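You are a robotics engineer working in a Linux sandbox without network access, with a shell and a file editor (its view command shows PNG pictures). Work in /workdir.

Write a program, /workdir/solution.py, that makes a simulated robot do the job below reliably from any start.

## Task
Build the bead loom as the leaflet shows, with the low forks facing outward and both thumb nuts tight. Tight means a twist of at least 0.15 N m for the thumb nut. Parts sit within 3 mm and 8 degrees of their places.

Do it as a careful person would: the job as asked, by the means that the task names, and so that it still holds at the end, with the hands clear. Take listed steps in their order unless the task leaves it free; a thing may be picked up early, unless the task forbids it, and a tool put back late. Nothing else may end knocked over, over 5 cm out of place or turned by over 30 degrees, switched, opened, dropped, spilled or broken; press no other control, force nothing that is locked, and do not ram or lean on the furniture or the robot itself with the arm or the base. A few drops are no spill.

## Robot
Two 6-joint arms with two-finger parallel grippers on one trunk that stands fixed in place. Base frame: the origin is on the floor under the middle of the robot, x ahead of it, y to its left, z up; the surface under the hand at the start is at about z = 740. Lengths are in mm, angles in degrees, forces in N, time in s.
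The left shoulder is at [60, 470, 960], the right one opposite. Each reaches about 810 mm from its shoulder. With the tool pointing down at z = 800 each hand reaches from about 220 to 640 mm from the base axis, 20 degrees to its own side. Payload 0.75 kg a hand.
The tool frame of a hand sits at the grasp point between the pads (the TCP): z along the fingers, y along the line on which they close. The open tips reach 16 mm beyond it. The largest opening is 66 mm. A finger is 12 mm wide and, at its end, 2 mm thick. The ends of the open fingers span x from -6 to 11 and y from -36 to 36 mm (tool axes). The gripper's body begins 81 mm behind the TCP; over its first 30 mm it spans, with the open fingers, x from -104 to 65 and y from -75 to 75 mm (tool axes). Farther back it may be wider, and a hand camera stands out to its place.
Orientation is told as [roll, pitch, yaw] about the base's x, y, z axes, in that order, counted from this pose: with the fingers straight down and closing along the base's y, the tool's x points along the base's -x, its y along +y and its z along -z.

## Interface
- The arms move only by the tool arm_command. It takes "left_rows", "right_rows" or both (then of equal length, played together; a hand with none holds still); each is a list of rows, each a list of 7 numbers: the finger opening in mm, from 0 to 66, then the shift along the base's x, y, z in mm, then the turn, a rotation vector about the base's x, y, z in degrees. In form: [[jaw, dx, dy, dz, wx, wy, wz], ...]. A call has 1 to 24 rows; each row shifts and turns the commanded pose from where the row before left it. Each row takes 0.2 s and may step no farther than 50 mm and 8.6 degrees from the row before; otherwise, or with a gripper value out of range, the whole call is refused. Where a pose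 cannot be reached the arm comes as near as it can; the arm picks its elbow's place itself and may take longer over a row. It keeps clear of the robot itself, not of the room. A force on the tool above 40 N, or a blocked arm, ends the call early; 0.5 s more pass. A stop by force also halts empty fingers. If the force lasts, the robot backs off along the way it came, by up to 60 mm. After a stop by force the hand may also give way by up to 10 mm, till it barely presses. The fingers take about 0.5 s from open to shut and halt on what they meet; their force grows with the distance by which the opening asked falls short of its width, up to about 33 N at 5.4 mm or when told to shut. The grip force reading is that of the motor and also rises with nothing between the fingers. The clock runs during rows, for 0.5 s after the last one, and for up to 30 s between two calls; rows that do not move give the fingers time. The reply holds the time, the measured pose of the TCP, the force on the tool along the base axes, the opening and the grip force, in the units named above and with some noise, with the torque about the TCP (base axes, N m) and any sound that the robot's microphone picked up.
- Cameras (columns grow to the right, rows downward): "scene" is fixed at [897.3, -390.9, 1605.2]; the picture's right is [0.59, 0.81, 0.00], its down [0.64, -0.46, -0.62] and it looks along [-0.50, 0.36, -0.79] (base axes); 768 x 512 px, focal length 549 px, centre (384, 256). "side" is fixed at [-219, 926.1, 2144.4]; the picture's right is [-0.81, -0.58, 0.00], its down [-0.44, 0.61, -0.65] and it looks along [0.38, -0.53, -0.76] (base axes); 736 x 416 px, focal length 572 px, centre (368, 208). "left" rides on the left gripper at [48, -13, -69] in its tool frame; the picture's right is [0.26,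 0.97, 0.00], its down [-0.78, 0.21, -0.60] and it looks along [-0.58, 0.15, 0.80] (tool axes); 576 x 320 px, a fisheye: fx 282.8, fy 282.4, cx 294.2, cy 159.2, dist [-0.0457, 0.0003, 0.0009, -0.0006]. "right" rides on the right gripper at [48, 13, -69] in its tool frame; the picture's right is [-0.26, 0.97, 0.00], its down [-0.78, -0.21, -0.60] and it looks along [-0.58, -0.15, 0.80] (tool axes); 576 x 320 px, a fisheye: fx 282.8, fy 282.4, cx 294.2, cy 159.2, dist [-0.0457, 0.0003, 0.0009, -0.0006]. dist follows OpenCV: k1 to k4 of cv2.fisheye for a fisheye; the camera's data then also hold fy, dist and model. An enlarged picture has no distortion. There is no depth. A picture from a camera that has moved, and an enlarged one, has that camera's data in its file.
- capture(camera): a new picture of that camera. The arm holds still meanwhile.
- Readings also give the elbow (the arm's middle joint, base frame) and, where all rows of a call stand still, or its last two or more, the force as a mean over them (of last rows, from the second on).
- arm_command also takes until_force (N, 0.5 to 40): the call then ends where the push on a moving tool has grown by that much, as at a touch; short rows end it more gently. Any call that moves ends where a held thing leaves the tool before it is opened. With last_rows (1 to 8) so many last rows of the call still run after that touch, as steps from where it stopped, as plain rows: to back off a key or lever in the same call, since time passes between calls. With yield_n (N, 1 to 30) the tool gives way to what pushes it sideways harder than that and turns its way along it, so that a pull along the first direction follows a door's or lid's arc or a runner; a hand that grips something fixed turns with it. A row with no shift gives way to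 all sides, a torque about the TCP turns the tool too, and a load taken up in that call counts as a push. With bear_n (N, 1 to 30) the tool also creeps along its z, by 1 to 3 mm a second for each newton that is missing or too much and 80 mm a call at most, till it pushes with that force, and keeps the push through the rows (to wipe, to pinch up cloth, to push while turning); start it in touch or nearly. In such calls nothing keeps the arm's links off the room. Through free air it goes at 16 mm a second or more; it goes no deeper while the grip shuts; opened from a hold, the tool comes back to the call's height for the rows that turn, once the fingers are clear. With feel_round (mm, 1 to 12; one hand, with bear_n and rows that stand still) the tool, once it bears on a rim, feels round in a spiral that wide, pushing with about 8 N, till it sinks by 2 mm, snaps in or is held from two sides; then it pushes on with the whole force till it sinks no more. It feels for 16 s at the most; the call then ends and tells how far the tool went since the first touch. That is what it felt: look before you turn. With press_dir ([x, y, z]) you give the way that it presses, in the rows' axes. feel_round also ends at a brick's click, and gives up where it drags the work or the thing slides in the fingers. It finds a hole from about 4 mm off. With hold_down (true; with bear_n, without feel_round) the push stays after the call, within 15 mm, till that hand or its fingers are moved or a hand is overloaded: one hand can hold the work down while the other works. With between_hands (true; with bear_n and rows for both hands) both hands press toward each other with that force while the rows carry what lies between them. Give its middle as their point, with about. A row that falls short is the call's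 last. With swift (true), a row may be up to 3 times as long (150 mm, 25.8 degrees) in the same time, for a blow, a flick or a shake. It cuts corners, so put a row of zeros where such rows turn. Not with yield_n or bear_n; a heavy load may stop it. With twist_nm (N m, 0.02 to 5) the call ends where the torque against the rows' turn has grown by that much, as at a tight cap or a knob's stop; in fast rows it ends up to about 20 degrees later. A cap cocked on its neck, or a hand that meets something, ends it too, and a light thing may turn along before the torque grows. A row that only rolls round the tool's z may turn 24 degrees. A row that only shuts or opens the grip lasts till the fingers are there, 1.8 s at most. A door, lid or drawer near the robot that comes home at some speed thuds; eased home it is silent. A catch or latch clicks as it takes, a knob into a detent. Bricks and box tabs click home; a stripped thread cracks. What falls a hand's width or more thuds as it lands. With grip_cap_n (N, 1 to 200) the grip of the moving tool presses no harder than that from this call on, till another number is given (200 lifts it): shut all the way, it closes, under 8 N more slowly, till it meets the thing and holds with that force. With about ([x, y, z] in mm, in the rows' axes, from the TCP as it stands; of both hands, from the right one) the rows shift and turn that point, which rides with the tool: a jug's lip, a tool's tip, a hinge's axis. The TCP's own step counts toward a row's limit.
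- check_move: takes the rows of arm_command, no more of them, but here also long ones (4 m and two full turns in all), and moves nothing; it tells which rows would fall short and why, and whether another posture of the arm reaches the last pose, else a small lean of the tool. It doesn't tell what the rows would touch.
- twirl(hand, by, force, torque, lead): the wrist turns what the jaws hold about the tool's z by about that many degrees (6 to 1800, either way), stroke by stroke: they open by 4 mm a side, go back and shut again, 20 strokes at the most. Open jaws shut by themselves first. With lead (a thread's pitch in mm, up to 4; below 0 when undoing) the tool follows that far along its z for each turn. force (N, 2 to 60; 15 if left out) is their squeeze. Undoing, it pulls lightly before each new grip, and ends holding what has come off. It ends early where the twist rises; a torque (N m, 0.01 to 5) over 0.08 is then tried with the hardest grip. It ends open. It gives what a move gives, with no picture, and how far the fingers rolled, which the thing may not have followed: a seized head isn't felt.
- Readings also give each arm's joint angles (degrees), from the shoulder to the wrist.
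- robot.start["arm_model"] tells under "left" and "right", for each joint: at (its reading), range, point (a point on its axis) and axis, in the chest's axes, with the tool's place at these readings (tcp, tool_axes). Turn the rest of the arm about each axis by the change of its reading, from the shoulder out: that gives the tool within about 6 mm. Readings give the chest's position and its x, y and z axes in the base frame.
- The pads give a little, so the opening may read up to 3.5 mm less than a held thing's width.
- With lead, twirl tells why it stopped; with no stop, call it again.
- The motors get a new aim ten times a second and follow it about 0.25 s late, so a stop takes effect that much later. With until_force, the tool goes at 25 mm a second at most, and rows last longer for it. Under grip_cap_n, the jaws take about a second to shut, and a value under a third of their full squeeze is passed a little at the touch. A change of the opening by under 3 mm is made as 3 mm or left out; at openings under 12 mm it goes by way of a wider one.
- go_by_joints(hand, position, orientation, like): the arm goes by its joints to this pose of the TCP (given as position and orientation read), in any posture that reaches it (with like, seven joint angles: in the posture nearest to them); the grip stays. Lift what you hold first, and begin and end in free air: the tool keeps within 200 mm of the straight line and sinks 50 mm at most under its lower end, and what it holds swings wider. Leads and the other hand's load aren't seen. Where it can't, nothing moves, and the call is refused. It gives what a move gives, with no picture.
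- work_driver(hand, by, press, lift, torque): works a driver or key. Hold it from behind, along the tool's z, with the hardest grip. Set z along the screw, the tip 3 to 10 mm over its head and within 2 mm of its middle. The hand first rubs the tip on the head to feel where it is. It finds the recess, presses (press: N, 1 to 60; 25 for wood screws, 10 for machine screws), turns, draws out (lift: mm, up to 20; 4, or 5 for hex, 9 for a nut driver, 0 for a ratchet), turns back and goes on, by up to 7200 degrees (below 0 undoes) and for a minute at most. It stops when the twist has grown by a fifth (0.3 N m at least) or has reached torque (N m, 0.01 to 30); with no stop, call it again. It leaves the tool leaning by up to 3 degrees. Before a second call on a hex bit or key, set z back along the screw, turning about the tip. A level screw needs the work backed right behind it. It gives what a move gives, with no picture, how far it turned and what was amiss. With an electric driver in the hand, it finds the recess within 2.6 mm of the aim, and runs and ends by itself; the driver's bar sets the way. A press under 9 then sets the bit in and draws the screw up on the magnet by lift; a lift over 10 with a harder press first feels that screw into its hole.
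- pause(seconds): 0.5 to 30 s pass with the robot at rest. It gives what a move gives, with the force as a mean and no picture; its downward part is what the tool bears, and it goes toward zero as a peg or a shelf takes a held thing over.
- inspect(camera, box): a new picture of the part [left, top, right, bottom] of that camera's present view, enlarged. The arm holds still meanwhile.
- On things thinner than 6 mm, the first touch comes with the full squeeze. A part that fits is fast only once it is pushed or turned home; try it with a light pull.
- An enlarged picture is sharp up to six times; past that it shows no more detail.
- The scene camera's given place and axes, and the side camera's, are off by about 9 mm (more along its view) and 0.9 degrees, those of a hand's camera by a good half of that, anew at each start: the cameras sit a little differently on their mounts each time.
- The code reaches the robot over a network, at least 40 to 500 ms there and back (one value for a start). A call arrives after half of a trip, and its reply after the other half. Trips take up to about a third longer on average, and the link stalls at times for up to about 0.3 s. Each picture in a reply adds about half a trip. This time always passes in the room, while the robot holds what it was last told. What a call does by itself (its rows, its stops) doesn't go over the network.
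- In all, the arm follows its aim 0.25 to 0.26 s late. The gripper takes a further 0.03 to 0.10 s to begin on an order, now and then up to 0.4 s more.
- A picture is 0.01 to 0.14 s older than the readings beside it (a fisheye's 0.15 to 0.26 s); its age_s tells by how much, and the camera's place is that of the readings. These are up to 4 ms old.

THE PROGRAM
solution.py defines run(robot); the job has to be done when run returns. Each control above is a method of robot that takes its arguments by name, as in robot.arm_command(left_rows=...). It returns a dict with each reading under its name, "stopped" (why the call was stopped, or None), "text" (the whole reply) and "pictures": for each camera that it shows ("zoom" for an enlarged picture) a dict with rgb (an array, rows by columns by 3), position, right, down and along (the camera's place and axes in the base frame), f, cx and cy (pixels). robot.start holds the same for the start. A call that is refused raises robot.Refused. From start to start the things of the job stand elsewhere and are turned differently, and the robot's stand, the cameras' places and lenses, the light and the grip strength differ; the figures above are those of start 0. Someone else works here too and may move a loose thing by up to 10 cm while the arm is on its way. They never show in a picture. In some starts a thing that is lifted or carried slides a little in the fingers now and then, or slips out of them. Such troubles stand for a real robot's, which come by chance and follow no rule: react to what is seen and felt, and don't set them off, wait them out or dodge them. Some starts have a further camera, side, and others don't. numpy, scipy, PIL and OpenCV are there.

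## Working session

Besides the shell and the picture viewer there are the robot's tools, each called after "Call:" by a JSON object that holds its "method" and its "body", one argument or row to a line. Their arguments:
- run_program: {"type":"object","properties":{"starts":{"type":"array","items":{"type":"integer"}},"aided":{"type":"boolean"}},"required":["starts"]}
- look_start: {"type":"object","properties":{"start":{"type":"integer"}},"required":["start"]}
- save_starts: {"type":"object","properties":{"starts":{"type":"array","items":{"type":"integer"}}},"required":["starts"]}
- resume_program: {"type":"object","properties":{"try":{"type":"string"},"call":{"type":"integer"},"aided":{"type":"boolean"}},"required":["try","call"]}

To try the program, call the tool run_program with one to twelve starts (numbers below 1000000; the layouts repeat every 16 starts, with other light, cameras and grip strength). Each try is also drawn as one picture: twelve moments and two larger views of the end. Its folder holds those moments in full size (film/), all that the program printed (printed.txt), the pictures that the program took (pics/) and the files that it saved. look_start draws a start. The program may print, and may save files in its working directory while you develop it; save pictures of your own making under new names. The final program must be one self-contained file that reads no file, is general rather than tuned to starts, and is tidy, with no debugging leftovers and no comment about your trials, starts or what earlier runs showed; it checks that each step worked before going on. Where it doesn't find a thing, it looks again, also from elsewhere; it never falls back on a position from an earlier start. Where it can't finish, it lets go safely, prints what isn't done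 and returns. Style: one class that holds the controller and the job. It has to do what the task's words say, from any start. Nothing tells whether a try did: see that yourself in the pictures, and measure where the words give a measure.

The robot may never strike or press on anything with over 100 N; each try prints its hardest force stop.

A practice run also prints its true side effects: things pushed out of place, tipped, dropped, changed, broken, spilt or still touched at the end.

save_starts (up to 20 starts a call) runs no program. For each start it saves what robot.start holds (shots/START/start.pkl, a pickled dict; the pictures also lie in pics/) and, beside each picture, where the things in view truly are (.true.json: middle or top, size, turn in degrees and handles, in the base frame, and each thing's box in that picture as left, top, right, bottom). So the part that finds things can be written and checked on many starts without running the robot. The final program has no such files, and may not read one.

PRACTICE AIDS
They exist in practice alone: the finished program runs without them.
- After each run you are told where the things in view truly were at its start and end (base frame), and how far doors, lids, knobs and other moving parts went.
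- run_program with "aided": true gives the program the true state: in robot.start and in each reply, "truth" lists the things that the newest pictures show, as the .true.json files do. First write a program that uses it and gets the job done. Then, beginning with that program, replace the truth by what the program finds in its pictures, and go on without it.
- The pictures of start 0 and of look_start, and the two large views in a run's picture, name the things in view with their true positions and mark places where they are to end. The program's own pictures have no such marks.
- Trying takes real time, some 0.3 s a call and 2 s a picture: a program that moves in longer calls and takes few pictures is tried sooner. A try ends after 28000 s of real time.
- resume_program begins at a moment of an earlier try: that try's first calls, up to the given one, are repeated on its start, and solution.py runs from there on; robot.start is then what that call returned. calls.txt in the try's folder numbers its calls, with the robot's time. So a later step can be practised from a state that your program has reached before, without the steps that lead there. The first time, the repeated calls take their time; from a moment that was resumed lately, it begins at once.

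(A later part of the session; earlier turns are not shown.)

View /workdir/v/a.png

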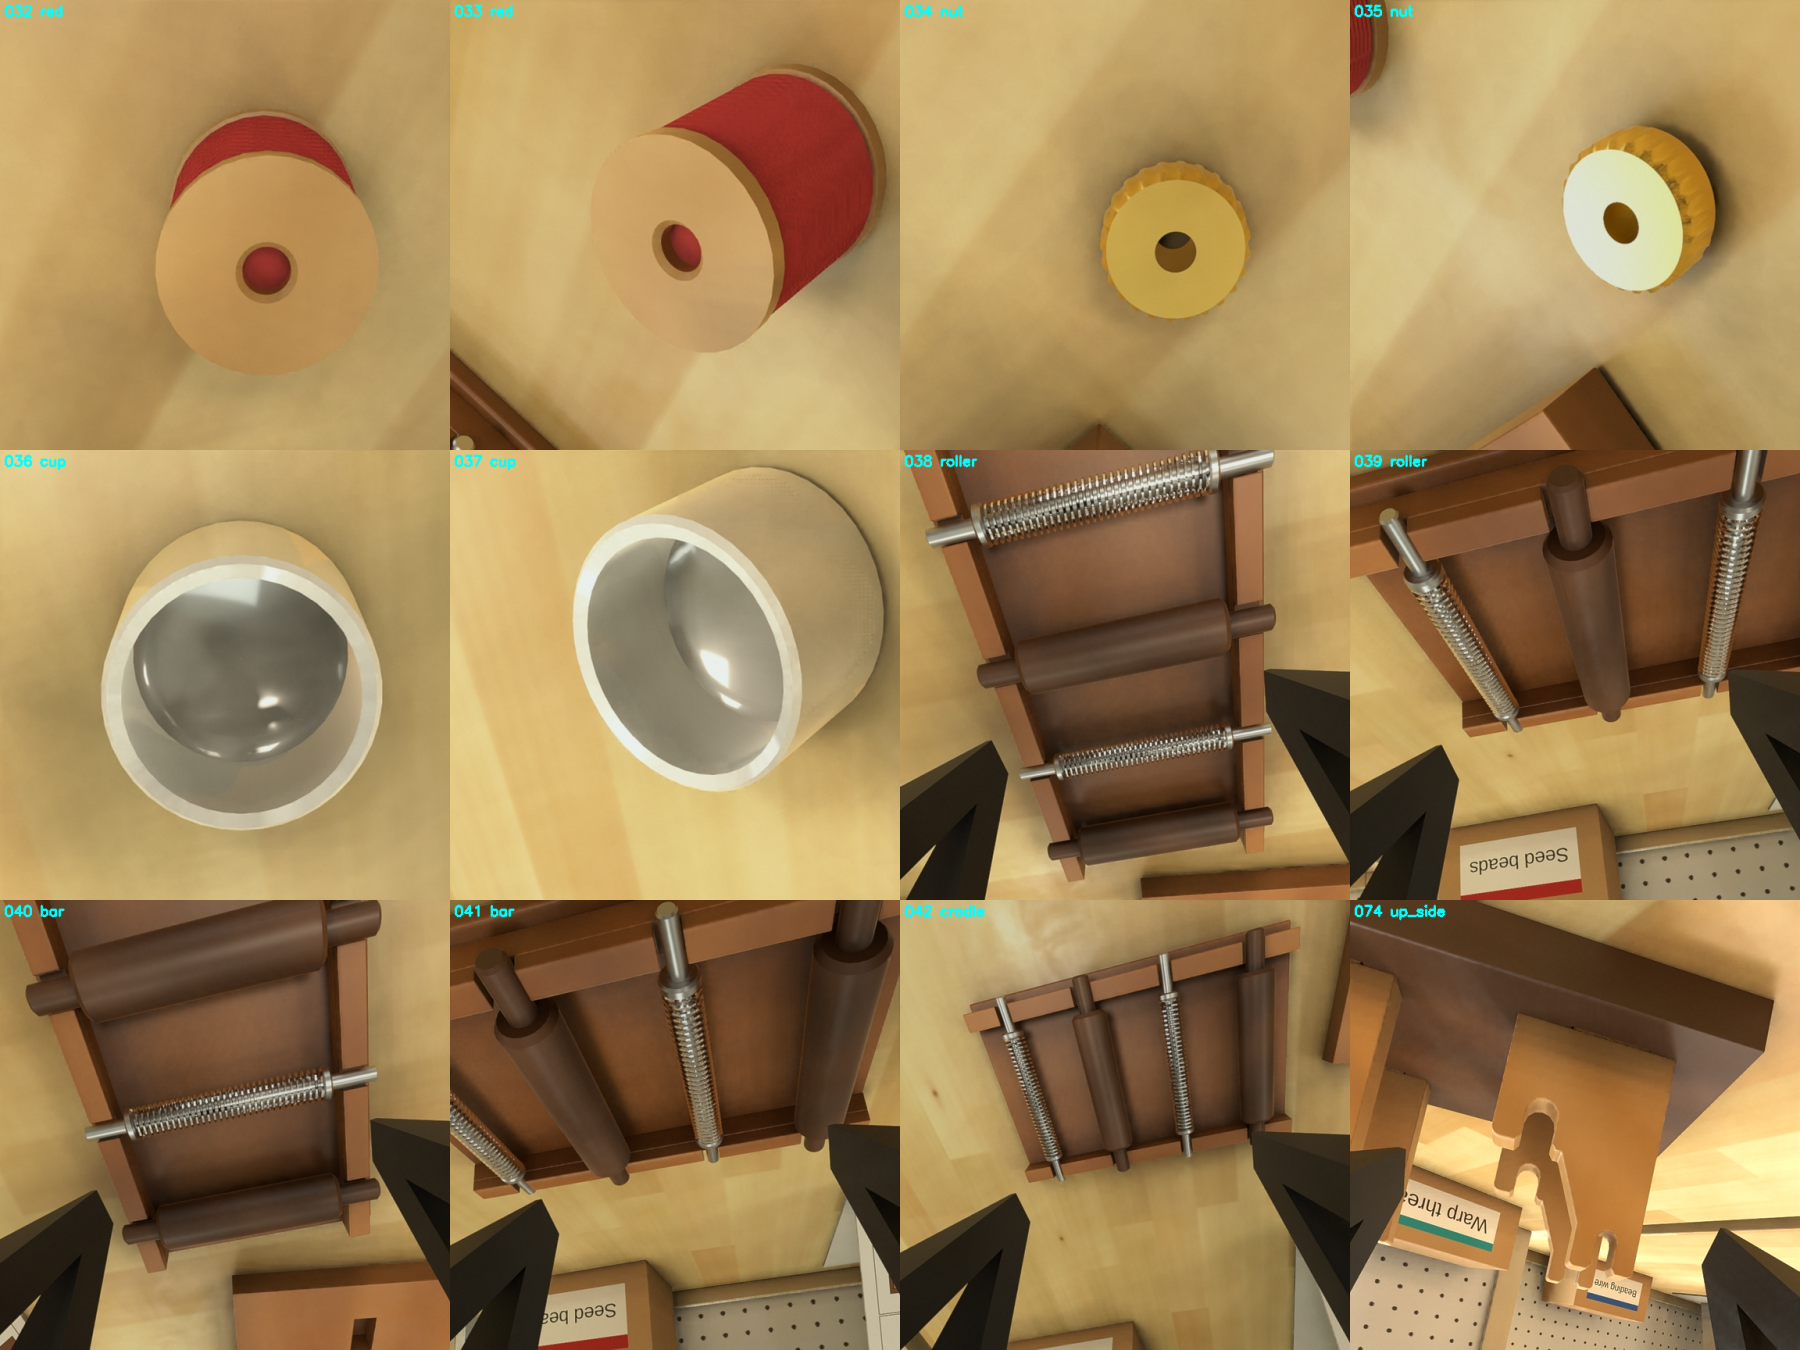

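View /workdir/v/b.png

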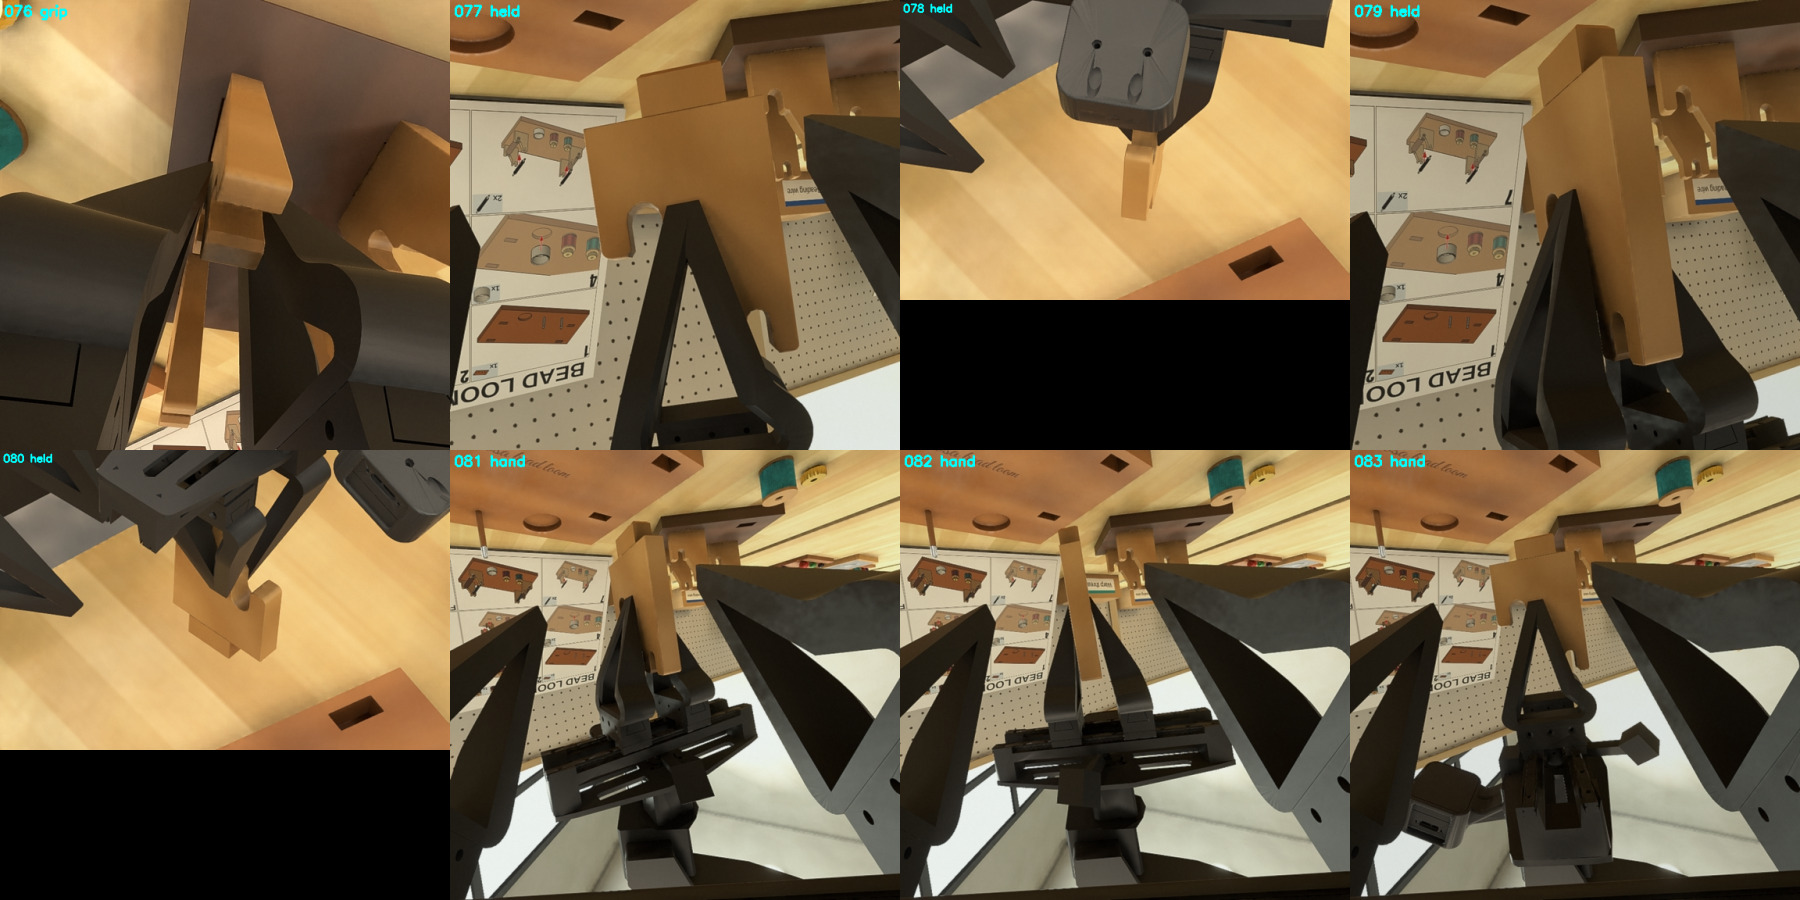

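```bash
cd /workdir; ls; cat src/a_head.py src/b_geom.py
```

```text
__pycache__
an1.py
an2.py
an3.py
an4.py
last.sh
lib.py
mont.py
ortho.py
pics
plot.py
runs
shots
showp.py
solution.py
src
start0
t_motion.py
v
"""Builds the bead loom of the leaflet with two soft arms and four cameras."""

import itertools
import math
from types import SimpleNamespace as Record

import cv2
import numpy as np


# --------------------------------------------------------------------------- poses

UP = np.array([0.0, 0.0, 1.0])
TOOL_DOWN = np.diag([-1.0, 1.0, -1.0])
RADIAN = math.pi / 180


def rotation(vector):
    """Rotation matrix of a rotation vector in degrees."""
    return cv2.Rodrigues(np.asarray(vector, float) * RADIAN)[0]


def rotation_vector(matrix):
    return cv2.Rodrigues(np.ascontiguousarray(matrix))[0].ravel() / RADIAN


def about_x(angle):
    c, s = math.cos(angle * RADIAN), math.sin(angle * RADIAN)
    return np.array([[1, 0, 0], [0, c, -s], [0, s, c]])


def about_y(angle):
    c, s = math.cos(angle * RADIAN), math.sin(angle * RADIAN)
    return np.array([[c, 0, s], [0, 1, 0], [-s, 0, c]])


def about_z(angle):
    c, s = math.cos(angle * RADIAN), math.sin(angle * RADIAN)
    return np.array([[c, -s, 0], [s, c, 0], [0, 0, 1]])


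def frame(position=(0, 0, 0), axes=None):
    pose = np.eye(4)
    pose[:3, 3] = position
    if axes is not None:
        pose[:3, :3] = axes
    return pose


def flat(x, y, z, yaw=0.0):
    return frame((x, y, z), about_z(yaw))


def inverse(pose):
    return frame(-pose[:3, 3] @ pose[:3, :3], pose[:3, :3].T)


def carry(pose, points):
    return np.asarray(points, float) @ pose[:3, :3].T + pose[:3, 3]


def shifted(pose, shift):
    return frame(pose[:3, 3] + shift, pose[:3, :3])


def nudged(pose, twist):
    """The pose shifted by twist[:3] and turned about its own origin by twist[3:]."""
    return frame(pose[:3, 3] + twist[:3], rotation(twist[3:]) @ pose[:3, :3])


def twist_between(start, end):
    return np.r_[end[:3, 3] - start[:3, 3], rotation_vector(end[:3, :3] @ start[:3, :3].T)]


def length(vector):
    return float(np.linalg.norm(vector))


def unit(vectors):
    vectors = np.asarray(vectors, float)
    return vectors / np.maximum(np.linalg.norm(vectors, axis=-1, keepdims=True), 1e-9)


def angle_between(a, b):
    return math.acos(np.clip(unit(a) @ unit(b), -1, 1)) / RADIAN


def heading(vector):
    return math.atan2(vector[1], vector[0]) / RADIAN


def wrapped(angle):
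    return (angle + 180) % 360 - 180


# --------------------------------------------------------------------------- arm geometry

JOINTS = [0, 1, 3, 4, 5, 6]


def arm_geometry(name, start):
    model = start["arm_model"][name]
    points = np.array(model["point"]) + start["chest position"]
    upper = points[3] - points[1]
    return Record(
        name=name,
        side=1 if name == "right" else -1,
        shoulder=points[1],
        upper=length(upper),
        bend=math.copysign(angle_between(upper, UP), upper[0]) - model["at"][1],
        fore=length(points[5] - points[3]),
        hand=length(np.array(model["tcp"]) - model["point"][5]),
        limits=np.array(model["range"])[JOINTS].T,
    )


def skeleton(arm, q):
    """Elbow, wrist and tool pose at the joint angles q."""
    swing = about_z(arm.side * q[0])
    elbow = arm.shoulder + (swing @ about_y(q[1] + arm.bend))[:, 2] * arm.upper
    forearm = swing @ about_y(q[1] + q[2])
    wrist = elbow + forearm[:, 2] * arm.fore
    axes = forearm @ about_z(arm.side * q[3]) @ about_y(q[4]) @ about_z(arm.side * q[5])
    return elbow, wrist, frame(wrist + axes[:, 2] * arm.hand, axes)


def tool_pose(arm, q):
    return skeleton(arm, q)[2]


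def joint_angles(arm, pose):
    """Elbow-up joint angles for a tool pose; beyond reach, those of the stretched arm."""
    wrist = pose[:3, 3] - pose[:3, 2] * arm.hand - arm.shoulder
    span = min(length(wrist), arm.upper + arm.fore)
    knee = math.acos(max(-1, min(1, (span ** 2 - arm.upper ** 2 - arm.fore ** 2) / (2 * arm.upper * arm.fore))))
    slope = math.atan2(math.hypot(wrist[0], wrist[1]), wrist[2])
    slope -= math.atan2(arm.fore * math.sin(knee), arm.upper + arm.fore * math.cos(knee))
    swing = heading(wrist)
    rest = (about_z(swing) @ about_y((slope + knee) / RADIAN)).T @ pose[:3, :3]
    return np.array([
        arm.side * swing,
        slope / RADIAN - arm.bend,
        knee / RADIAN + arm.bend,
        arm.side * heading(rest[:2, 2]),
        math.acos(max(-1, min(1, rest[2, 2]))) / RADIAN,
        arm.side * heading((-rest[2, 0], rest[2, 1])),
    ])


def jacobian(arm, q):
    """Tool twist (mm, degrees) per degree of each joint."""
    pose = tool_pose(arm, q)
    return np.array([twist_between(pose, tool_pose(arm, q + step)) for step in np.eye(6) * 0.05]).T / 0.05
```

```bash
cd /workdir; cat t_motion.py; cat lib.py; cat showp.py; cat mont.py; cat last.sh; cat solution.py
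```

```text
import sys,pickle; sys.path.insert(0,'/workdir')
exec(open('/workdir/src/a_head.py').read()+open('/workdir/src/b_geom.py').read())
np.set_printoptions(precision=2,suppress=True,linewidth=170)
def read_pose(r,h):
    a=r[h+'_orientation']; return frame(r[h+'_position'],about_z(a[2])@about_y(a[1])@about_x(a[0])@TOOL_DOWN)
def lean(arm,p,a,spin=0,side=0):
    return about_z(heading(np.array(p)-arm.shoulder))@about_x(side)@about_y(-a)@about_z(spin)@TOOL_DOWN
class M:
    def __init__(s,robot):
        s.robot=robot; s.r=s.st=robot.start; s.f=open('log.txt','w'); s.log=[]; s.npic=0
        s.arms={h:arm_geometry(h,s.st) for h in ('left','right')}
        for h,a in s.arms.items():
            a.pose=read_pose(s.r,h); a.q=joint_angles(a,a.pose); a.aim=a.q.copy(); a.jaw=66; a.centre=np.zeros(6); a.play=np.array([.3,.65,.25,.1,.1,.2])
    def pr(s,*a): print(*a,file=s.f,flush=True)
    def send(s,a,aims,still=0,**kw):
        rows=[]; q0=a.aim
        for q1 in aims:
            n=1
            while True:
                P=[tool_pose(a,q0+(q1-q0)*k/n) for k in range(n+1)]
                tw=np.array([twist_between(x,y) for x,y in zip(P,P[1:])])
                m=max(np.linalg.norm(tw[:,:3],axis=1).max()/45,np.linalg.norm(tw[:,3:],axis=1).max()/8.3)
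                if m<=1: break
                n=int(np.ceil(n*m))
            rows+=[[float(a.jaw),*map(float,t)] for t in tw]; q0=q1
        rows+=[[float(a.jaw),0,0,0,0,0,0]]*still
        qb=a.q
        while rows:
            r=s.robot.arm_command(**{a.name+'_rows':rows[:24]},**kw); rows=rows[24:]
            ex=[l for l in r['text'].split('\n') if not l.startswith(('left_','right_','chest','t:')) and 'joints allow' not in l]
            if ex: s.pr('!!',ex); break
        s.r=r; a.aim=q0; a.pose=read_pose(r,a.name); a.q=joint_angles(a,a.pose)
        if ex: a.aim=a.q+a.centre; return r
        lag=a.aim-a.q; mv=a.q-qb
        a.centre=np.where(abs(mv)>.15,lag-np.sign(mv)*a.play,np.clip(a.centre,lag-a.play,lag+a.play))
        s.log.append(dict(h=a.name,aim=a.aim,q=a.q,F=r[a.name+'_force'],M=r[a.name+'_moment'],t=r['t']))
        return r
    def steer(s,a,T,still=0):
        w=joint_angles(a,T); d=w-a.q
        lag=a.aim-a.q
        k=np.clip(abs(d)/.08,0,1)**2
        s.send(a,[w+k*(a.centre+np.sign(d)*a.play)+(1-k)*lag],still)
        return twist_between(T,a.pose)
    def creep(s,a,p):
        J=jacobian(a,a.q); Ja=jacobian(a,a.aim); Ji=np.linalg.inv(Ja)[:,:3]
        want=p-a.pose[:3,3]; slack=a.aim-a.q-a.centre; d=np.zeros(3)
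        for i in range(40):
            x=slack+Ji@d; mv=x-np.clip(x,-a.play,a.play)
            e=want-J[:3]@mv
            if length(e)<.2: break
            d+=e*.7
        T=shifted(tool_pose(a,a.aim),d); qb=a.q
        r=s.robot.arm_command(**{a.name+'_rows':[[float(a.jaw),*map(float,d),0,0,0]]})
        s.r=r; a.aim=joint_angles(a,T); a.pose=read_pose(r,a.name); a.q=joint_angles(a,a.pose)
        lag=a.aim-a.q; m=a.q-qb
        c=np.clip(a.centre,lag-a.play,lag+a.play)
        c=np.where(abs(m)>.08,lag-np.sign(m)*a.play,c)
        a.centre+=(c-a.centre)*s.gain
        s.log.append(dict(h=a.name,aim=a.aim,q=a.q,F=r[a.name+'_force'],M=r[a.name+'_moment'],t=r['t']))
        return a.pose[:3,3]-p
    def sink(s,a,p,dz,g):
        J=jacobian(a,a.q); dq=np.linalg.solve(J,[0,0,-dz,0,0,0])
        e=(p-a.pose[:3,3])[:2]
        dq[3:5]+=np.linalg.solve(J[:2,3:5],e*g)
        c=a.centre.copy(); s.send(a,[a.aim+dq]); a.centre+=(c-a.centre)*.6
        return a.pose[:3,3]-p
    def go(s,a,T,n=2,still=0):
        for i in range(n): e=s.steer(a,T,still if i==n-1 else 0)
        return e
    def pic(s,cam,box=None,tag=''):
        r=s.robot.capture(camera=cam) if box is None else s.robot.inspect(camera=cam,box=[int(b) for b in box])
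        p=r['pictures'][cam if box is None else 'zoom']; s.npic+=1
        pickle.dump(dict(pic=p,r=s.r,truth=r.get('truth'),cam=cam,tag=tag,box=box),open(f'p{s.npic:03d}.pkl','wb'))
        return p
    def truth(s,name): return [t for t in s.st['truth'] if name in t['name']]
    def save(s): pickle.dump(dict(log=s.log,st={k:v for k,v in s.st.items() if k!='pictures'}),open('log.pkl','wb'))
if __name__=='__main__':
    for s in range(4):
        st=pickle.load(open(f'/workdir/shots/{s}/start.pkl','rb'))
        for h in ('left','right'):
            a=arm_geometry(h,st); T=read_pose(st,h); q=joint_angles(a,T)
            print(a.shoulder,round(a.upper,1),round(a.bend,2),round(a.fore,1),round(a.hand,1),q-np.array(st[h+'_joint angles'])[JOINTS],abs(twist_between(T,tool_pose(a,q))).max()<1e-3)
import numpy as np, time, os, pickle
from scipy.spatial.transform import Rotation as Rot
R0=np.diag([-1.,1,-1])
def rv(w): return Rot.from_rotvec(w,degrees=True).as_matrix()
def lg(R): return Rot.from_matrix(R).as_rotvec(degrees=True)
def Rz(a): return rv([0,0,a])
def pose(r,h): return np.array(r[h+'_position']), Rot.from_euler('xyz',r[h+'_orientation'],degrees=True).as_matrix()@R0
IDX=[0,1,3,4,5,6]
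class Kin:
    def __init__(s,st,h):
        m=st['arm_model'][h]
        s.q0=np.array(m['at'])[IDX]; s.pt=np.array(m['point'])[IDX]+[0,0,960]; s.ax=np.array(m['axis'])[IDX]; s.ax/=np.linalg.norm(s.ax,axis=1)[:,None]
        s.p0=np.array(m['tcp'])+[0,0,960]; s.R0=Rot.from_matrix(np.array(m['tool_axes']).T).as_matrix()
    def fk(s,q,jac=False):
        R=np.eye(3); t=np.zeros(3); A=[];P=[]
        for a,p,d in zip(s.ax,s.pt,q-s.q0):
            A.append(R@a); P.append(R@p+t)
            Ri=rv(a*d); t=R@(p-Ri@p)+t; R=R@Ri
        p=R@s.p0+t
        if jac:
            A=np.array(A);P=np.array(P)
            return p,R@s.R0,np.vstack([np.cross(A,p-P).T*np.pi/180,A.T])
        return p,R@s.R0
    def ik(s,p,R,q):
        q=np.array(q,float)
        for i in range(50):
            pp,RR,J=s.fk(q,True)
            e=np.r_[p-pp,lg(R@RR.T)]
            dq=np.linalg.lstsq(J,e,rcond=None)[0]
            q+=dq*min(1,15/max(1e-9,abs(dq).max()))
            if abs(dq).max()<1e-4: break
        return q
class Dev:
    def __init__(s,robot):
        s.robot=robot; s.st=robot.start; s.r=s.st
        s.cmd={h:list(pose(s.st,h)) for h in ('left','right')}
        s.kin={h:Kin(s.st,h) for h in s.cmd}
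        s.jaw={h:66 for h in s.cmd}
        s.log=[]; s.f=open('log.txt','w'); s.npic=0
    def pr(s,*a): print(*a,file=s.f,flush=True)
    def go(s,h,p,R=None,jaw=None,still=0,step=40,**kw):
        if jaw is not None: s.jaw[h]=jaw
        jaw=s.jaw[h]
        p0,Rc=s.cmd[h]; R=Rc if R is None else R
        d=np.array(p)-p0; w=lg(R@Rc.T)
        n=int(max(1,np.ceil(np.linalg.norm(d)/step),np.ceil(np.linalg.norm(w)/8)))
        rows=[[jaw,*(d/n),*(w/n)] for _ in range(n)]+[[jaw,0,0,0,0,0,0]]*still
        while rows:
            r=s.robot.arm_command(**{h+'_rows':[[float(x) for x in q] for q in rows[:24]]},**kw); rows=rows[24:]
            if r['stopped']: break
        s.cmd[h]=[np.array(p,float),R]; s.r=r
        pm,Rm=pose(r,h)
        s.pr(h,'t',r['t'],'cmd',np.round(p,1),'err',np.round(pm-p,1),np.round(lg(Rm@R.T),1),'F',r[h+'_force'],'w',r[h+'_width'],r[h+'_grip_force'],r['stopped'],[l for l in r['text'].split('\n') if not l.startswith(('left','right','chest','t:'))])
        s.log.append(dict(h=h,cp=np.array(p,float),cR=R,r={k:v for k,v in r.items() if k!='pictures'}))
        return r
    def pic(s,cam,box=None,tag=''):
        r=s.robot.capture(camera=cam) if box is None else s.robot.inspect(camera=cam,box=[int(b) for b in box])
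        p=r['pictures'][cam if box is None else 'zoom']
        s.npic+=1
        pickle.dump(dict(pic=p,r=s.r,truth=r.get('truth'),cam=cam,tag=tag,box=box),open(f'p{s.npic:03d}.pkl','wb'))
        return p
    def truth(s,name): return [t for t in s.st['truth'] if name in t['name']]
    def save(s): pickle.dump(dict(log=s.log,st={k:v for k,v in s.st.items() if k!='pictures'}),open('log.pkl','wb'))
SH={'left':np.array([60,470.,960]),'right':np.array([60,-470.,960])}
def azim(h,p): return np.degrees(np.arctan2(p[1]-SH[h][1],p[0]-SH[h][0]))
def lean(h,p,a,spin=0,side=0):
    return Rz(azim(h,p))@rv([side,0,0])@rv([0,-a,0])@Rz(spin)@R0
def settle(d,h,p,R,n=3,**kw):
    d.go(h,p,R,**kw)
    for i in range(n):
        pm,Rm=pose(d.r,h); pc,Rc=d.cmd[h]
        d.go(h,pc+(np.array(p)-pm)*.8,rv(lg(R@Rm.T)*.8)@Rc)
def camRt(p):
    R=np.array([p['right'],p['down'],p['along']],float).T
    U,_,V=np.linalg.svd(R); return U@V,np.array(p['position'],float)
def fishproj(p,c):
    r=np.hypot(c[...,0],c[...,1]); th=np.arctan2(r,c[...,2]); k=p['dist']
    td=th*(1+k[0]*th**2+k[1]*th**4+k[2]*th**6+k[3]*th**8); s=td/np.maximum(r,1e-9)
    return np.stack([p['f']*c[...,0]*s+p['cx'],p['fy']*c[...,1]*s+p['cy']],-1)
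def zoom_at(d,cam,P,rad,tag=''):
    p=d.st['pictures'][cam]; Rc,tc=camRt(p)
    if cam in SH:
        t0,Rt0=pose(d.st,cam); t,Rt=pose(d.r,cam)
        tc=t+Rt@Rt0.T@(tc-t0); Rc=Rt@Rt0.T@Rc
    c=(np.array(P,float)-tc)@Rc
    uv=fishproj(p,c) if cam in SH else np.array([p['f']*c[0]/c[2]+p['cx'],p['f']*c[1]/c[2]+p['cy']])
    h=p['f']*rad/np.linalg.norm(c); H,W=p['rgb'].shape[:2]
    b=[max(0,uv[0]-h),max(0,uv[1]-h),min(W,uv[0]+h),min(H,uv[1]+h)]
    if b[3]-b[1]<20 or b[2]-b[0]<20: d.pr('out of view',tag); return None
    return d.pic(cam,b,tag)
import sys,pickle,glob,cv2; from mont import mont
d,out,cols,w=sys.argv[1:5]; ims=[]
for f in sorted(glob.glob(d+'/p*.pkl')):
    q=pickle.load(open(f,'rb')); n=f[-7:-4]
    if q['tag'] in sys.argv[5:] or n in sys.argv[5:]:
        im=q['pic']['rgb'][...,::-1].copy(); cv2.putText(im,n+' '+q['tag'],(5,20),0,.6,(255,255,0),2); ims.append(im)
cv2.imwrite(out,mont(ims,int(cols),int(w) or None))
import sys, cv2, numpy as np
def mont(ims, cols, w=None):
    if w: ims=[cv2.resize(i,(w,int(i.shape[0]*w/i.shape[1])),interpolation=cv2.INTER_AREA if w<i.shape[1] else cv2.INTER_CUBIC) for i in ims]
    h=max(i.shape[0] for i in ims); ww=max(i.shape[1] for i in ims)
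    rows=(len(ims)+cols-1)//cols
    out=np.zeros((rows*h,cols*ww,3),np.uint8)
    for k,i in enumerate(ims):
        out[(k//cols)*h:(k//cols)*h+i.shape[0],(k%cols)*ww:(k%cols)*ww+i.shape[1]]=i
    return out
if __name__=='__main__':
    out,cols,w=sys.argv[1],int(sys.argv[2]),int(sys.argv[3])
    ims=[]
    for f in sys.argv[4:]:
        im=cv2.imread(f)
        ims.append(im)
    cv2.imwrite(out,mont(ims,cols,w or None))
ls -d /workdir/runs/* | tail -${1:-1} | head -1
import sys; sys.path.insert(0,'/workdir')
from t_motion import *
from lib import zoom_at
np.set_printoptions(precision=1)
def run(robot):
    m=M(robot); rng=np.random.default_rng(0); A=m.arms
    park={'left':[300,450,1000],'right':[300,-450,1000]}
    def T(n,i=0): return np.array(m.truth(n)[i]['centre'])
    def ok(a,P):
        q=joint_angles(a,P); return (q>a.limits[0]+6).all() and (q<a.limits[1]-6).all() and q[2]>28 and q[4]>12
    def go(a,P,n=1,still=2):
        if not ok(a,P): m.pr('unreachable',joint_angles(a,P)); return False
        m.go(a,P,n,still); return True
    def view(h,P,R,dist,rad,tag):
        p=np.array(P)-R[:,2]*dist
        if go(A[h],frame(p+[0,0,50],R),1,0) and go(A[h],frame(p,R)): zoom_at(m,h,P,rad,tag); go(A[h],frame(p+[0,0,50],R),1,0)
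    for h in A: go(A[h],frame(park[h],TOOL_DOWN))
    for h,s in (('right',-1),('left',1)):
        a=A[h]
        for j in (66,45,24,12,0):
            a.jaw=j; m.send(a,[a.aim],3); m.pic(h,[100,0,476,320],f'jaw{j}')
        a.jaw=66; k=0
        while k<26:
            P=np.array([rng.uniform(380,500),s*rng.uniform(-60,110),758]); an=rng.uniform(0,45) if k%2 else rng.uniform(0,15)
            R=lean(a,P,an,spin=rng.uniform(-90,90) if k%3 else rng.uniform(-150,150),side=rng.uniform(-15,15))
            G=frame(P-R[:,2]*rng.uniform(150,200),R)
            if not ok(a,G): continue
            go(a,G); m.pic(h,[60,0,516,320],'post'); k+=1
        go(a,frame(park[h],TOOL_DOWN))
        if h=='right':
            for n,i in (('red',0),('nut',1),('cup',0)):
                P=T(n,i)
                for an in (0,-35): view(h,P,lean(a,P,0,0,an),70,32,n)
            for n,i in (('roller',1),('bar',0)):
                P=T(n,i)
                view(h,P,about_z(90)@TOOL_DOWN,100,75,n)
                view(h,P,about_y(-35)@TOOL_DOWN,110,75,n)
            view(h,T('cradle'),TOOL_DOWN,200,130,'cradle')
            go(a,frame(park[h],TOOL_DOWN))
        else:
            P=T('upright',1)
            view(h,P,about_z(29)@about_y(-50)@TOOL_DOWN,90,62,'up_side')
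            view(h,T('block'),TOOL_DOWN,200,130,'block')
            P=T('upright',1)+[0,0,12]; R=about_z(-61)@TOOL_DOWN
            a.jaw=40; go(a,frame(P+[0,0,100],R),2);go(a,frame(P+[0,0,50],R),2); go(a,frame(P,R),3)
            a.jaw=0; m.send(a,[a.aim],3); m.pic(h,[130,0,450,320],'grip')
            for z in (10,20,40,110): go(a,frame(P+[0,0,z],R),1,0)
            go(a,frame([380,60,900],about_z(-50)@TOOL_DOWN),2)
            b=A['right']
            for k in range(2):
                P=np.array([380,60,885]); R=about_z(40)@about_y(-54)@TOOL_DOWN
                go(b,frame(P-R@np.array([-40,0,80]),R),2); zoom_at(m,'right',P,62,'held'); zoom_at(m,'scene',P,70,'held')
                if k==0: go(a,frame([380,60,900],about_z(10)@TOOL_DOWN),2)
            zoom_at(m,'right',P+[0,0,50],110,'hand')
            a.jaw=0; go(a,frame([380,60,900],about_z(40)@TOOL_DOWN),2); zoom_at(m,'right',P+[0,0,50],110,'hand')
            go(a,frame([380,60,900],about_z(-50)@TOOL_DOWN),2); zoom_at(m,'right',P+[0,0,50],110,'hand')
    m.save()
```

View /workdir/start0/pics/000_scene.png

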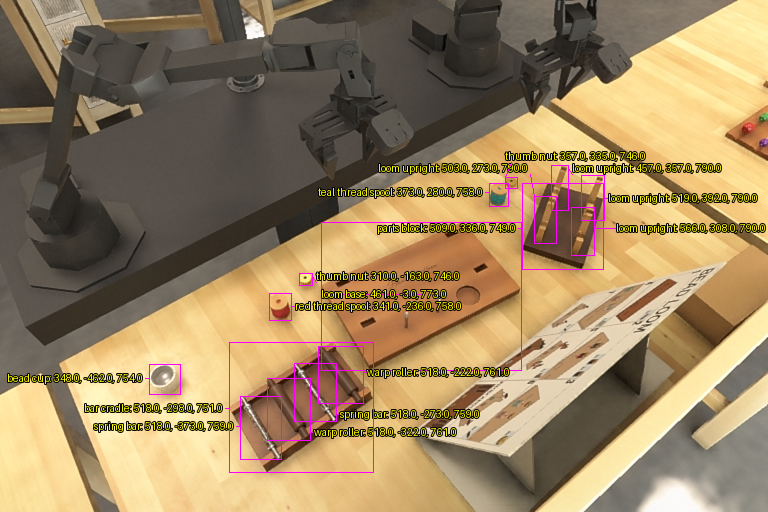

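```bash
cd /workdir; ls v runs runs/002_start2/pics | head -120; python3 -c "
import json;print(json.dumps(json.load(open('shots/0/pics/000_scene.true.json')))[:3000])"; ls shots/0/pics
```

```text
runs:
002_start2
003_start0
004_start0
005_start0
006_start0
007_start3
008_start0
009_start5
010_start5
011_start0

runs/002_start2/pics:
000_left.json
000_left.png
000_right.json
000_right.png
000_scene.json
000_scene.png
000_side.json
000_side.png
001_zoom.json
001_zoom.png
002_zoom.json
002_zoom.png
003_zoom.json
003_zoom.png
004_zoom.json
004_zoom.png
005_zoom.json
005_zoom.png
006_zoom.json
006_zoom.png
007_zoom.json
007_zoom.png
008_zoom.json
008_zoom.png
009_zoom.json
009_zoom.png
010_zoom.json
010_zoom.png
011_zoom.json
011_zoom.png

v:
a.png
b.png
{"time_s": 0.0, "things": [{"name": "loom base", "centre": [461.0, -3.0, 773.0], "size": [320.0, 190.0, 67.0], "yaw": 83.0, "tilt": 0, "foot_top_z": [740.0, 807.0], "box": [321, 222, 521, 370]}, {"name": "loom upright", "centre": [519.0, 392.0, 790.0], "size": [56.0, 12.0, 92.0], "yaw": -61.0, "tilt": 0, "foot_top_z": [744.0, 836.0], "box": [581, 175, 604, 220]}, {"name": "loom upright", "centre": [457.0, 357.0, 790.0], "size": [56.0, 12.0, 92.0], "yaw": -61.0, "tilt": 0, "foot_top_z": [744.0, 836.0], "box": [551, 165, 568, 210]}, {"name": "loom upright", "centre": [566.0, 308.0, 790.0], "size": [56.0, 12.0, 92.0], "yaw": -61.0, "tilt": 0, "foot_top_z": [744.0, 836.0], "box": [571, 207, 594, 255]}, {"name": "loom upright", "centre": [503.0, 273.0, 790.0], "size": [56.0, 12.0, 92.0], "yaw": -61.0, "tilt": 0, "foot_top_z": [744.0, 836.0], "box": [534, 196, 556, 243]}, {"name": "warp roller", "centre": [518.0, -222.0, 761.0], "size": [22.0, 122.0, 22.0], "yaw": -90.0, "tilt": 11, "foot_top_z": [748.0, 774.0], "box": [318, 346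, 363, 403]}, {"name": "spring bar", "centre": [518.0, -273.0, 759.0], "size": [13.0, 122.0, 13.0], "yaw": -90.0, "tilt": 11, "foot_top_z": [751.0, 767.0], "box": [294, 363, 336, 421]}, {"name": "warp roller", "centre": [518.0, -322.0, 761.0], "size": [22.0, 122.0, 22.0], "yaw": -90.0, "tilt": 11, "foot_top_z": [748.0, 774.0], "box": [267, 378, 310, 440]}, {"name": "spring bar", "centre": [518.0, -373.0, 759.0], "size": [13.0, 122.0, 13.0], "yaw": -90.0, "tilt": 11, "foot_top_z": [751.0, 767.0], "box": [240, 396, 281, 459]}, {"name": "teal thread spool", "centre": [373.0, 280.0, 758.0], "size": [34.0, 34.0, 36.0], "yaw": 102.0, "tilt": 0, "foot_top_z": [740.0, 776.0], "box": [489, 183, 508, 206]}, {"name": "red thread spool", "centre": [341.0, -236.0, 758.0], "size": [34.0, 34.0, 36.0], "yaw": 41.0, "tilt": 0, "foot_top_z": [740.0, 776.0], "box": [269, 293, 291, 320]}, {"name": "bead cup", "centre": [348.0, -462.0, 754.0], "size": [43.0, 43.0, 28.0], "yaw": -54.0, "tilt": 0, "foot_top_z": [740.0, 768.0], "box": [149, 364, 180, 394]}, {"name": "thumb nut", "centre": [357.0, 335.0, 746.0], "size": [24.0, 24.0, 13.0], "yaw": 87.0, "tilt": 0, "foot_top_z": [740.0, 753.0], "box": [505, 177, 517, 188]}, {"name": "thumb nut", "centre": [310.0, -163.0, 746.0], "size": [24.0, 24.0, 13.0], "yaw": -71.0, "tilt": 0, "foot_top_z": [740.0, 753.0], "box": [299, 273, 312, 285]}, {"name": "parts block", "centre": [509.0, 336.0, 749.0], "size": [190.0, 120.0, 18.0], "yaw": -61.0, "tilt": 0, "foot_top_z": [740.0, 758.0], "box": [522, 183, 603, 269]}, {"name": "bar cradle", "centre": [518.0, -298.0, 751.0], "size": [200.0, 124.0, 22.0], "yaw": -90.0, "tilt": 0, "foot_top_z": [740.0, 762.0], "box": [229, 342, 373, 472]}]}
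000_left.json
000_left.png
000_left.true.json
000_right.json
000_right.png
000_right.true.json
000_scene.json
000_scene.png
000_scene.true.json
000_side.json
000_side.png
000_side.true.json
```

```bash
cd /workdir; python3 showp.py runs/011_start0 v/a.png 3 0 032 033 034 035 036 037; python3 showp.py runs/011_start0 v/b.png 3 0 038 039 040 041 042 075; python3 showp.py runs/011_start0 v/c.png 3 0 074 076 077 078 079 080;  python3 showp.py runs/011_start0 v/d.png 3 0 001 003 005 081 082 083
```

```text
(no output)
```

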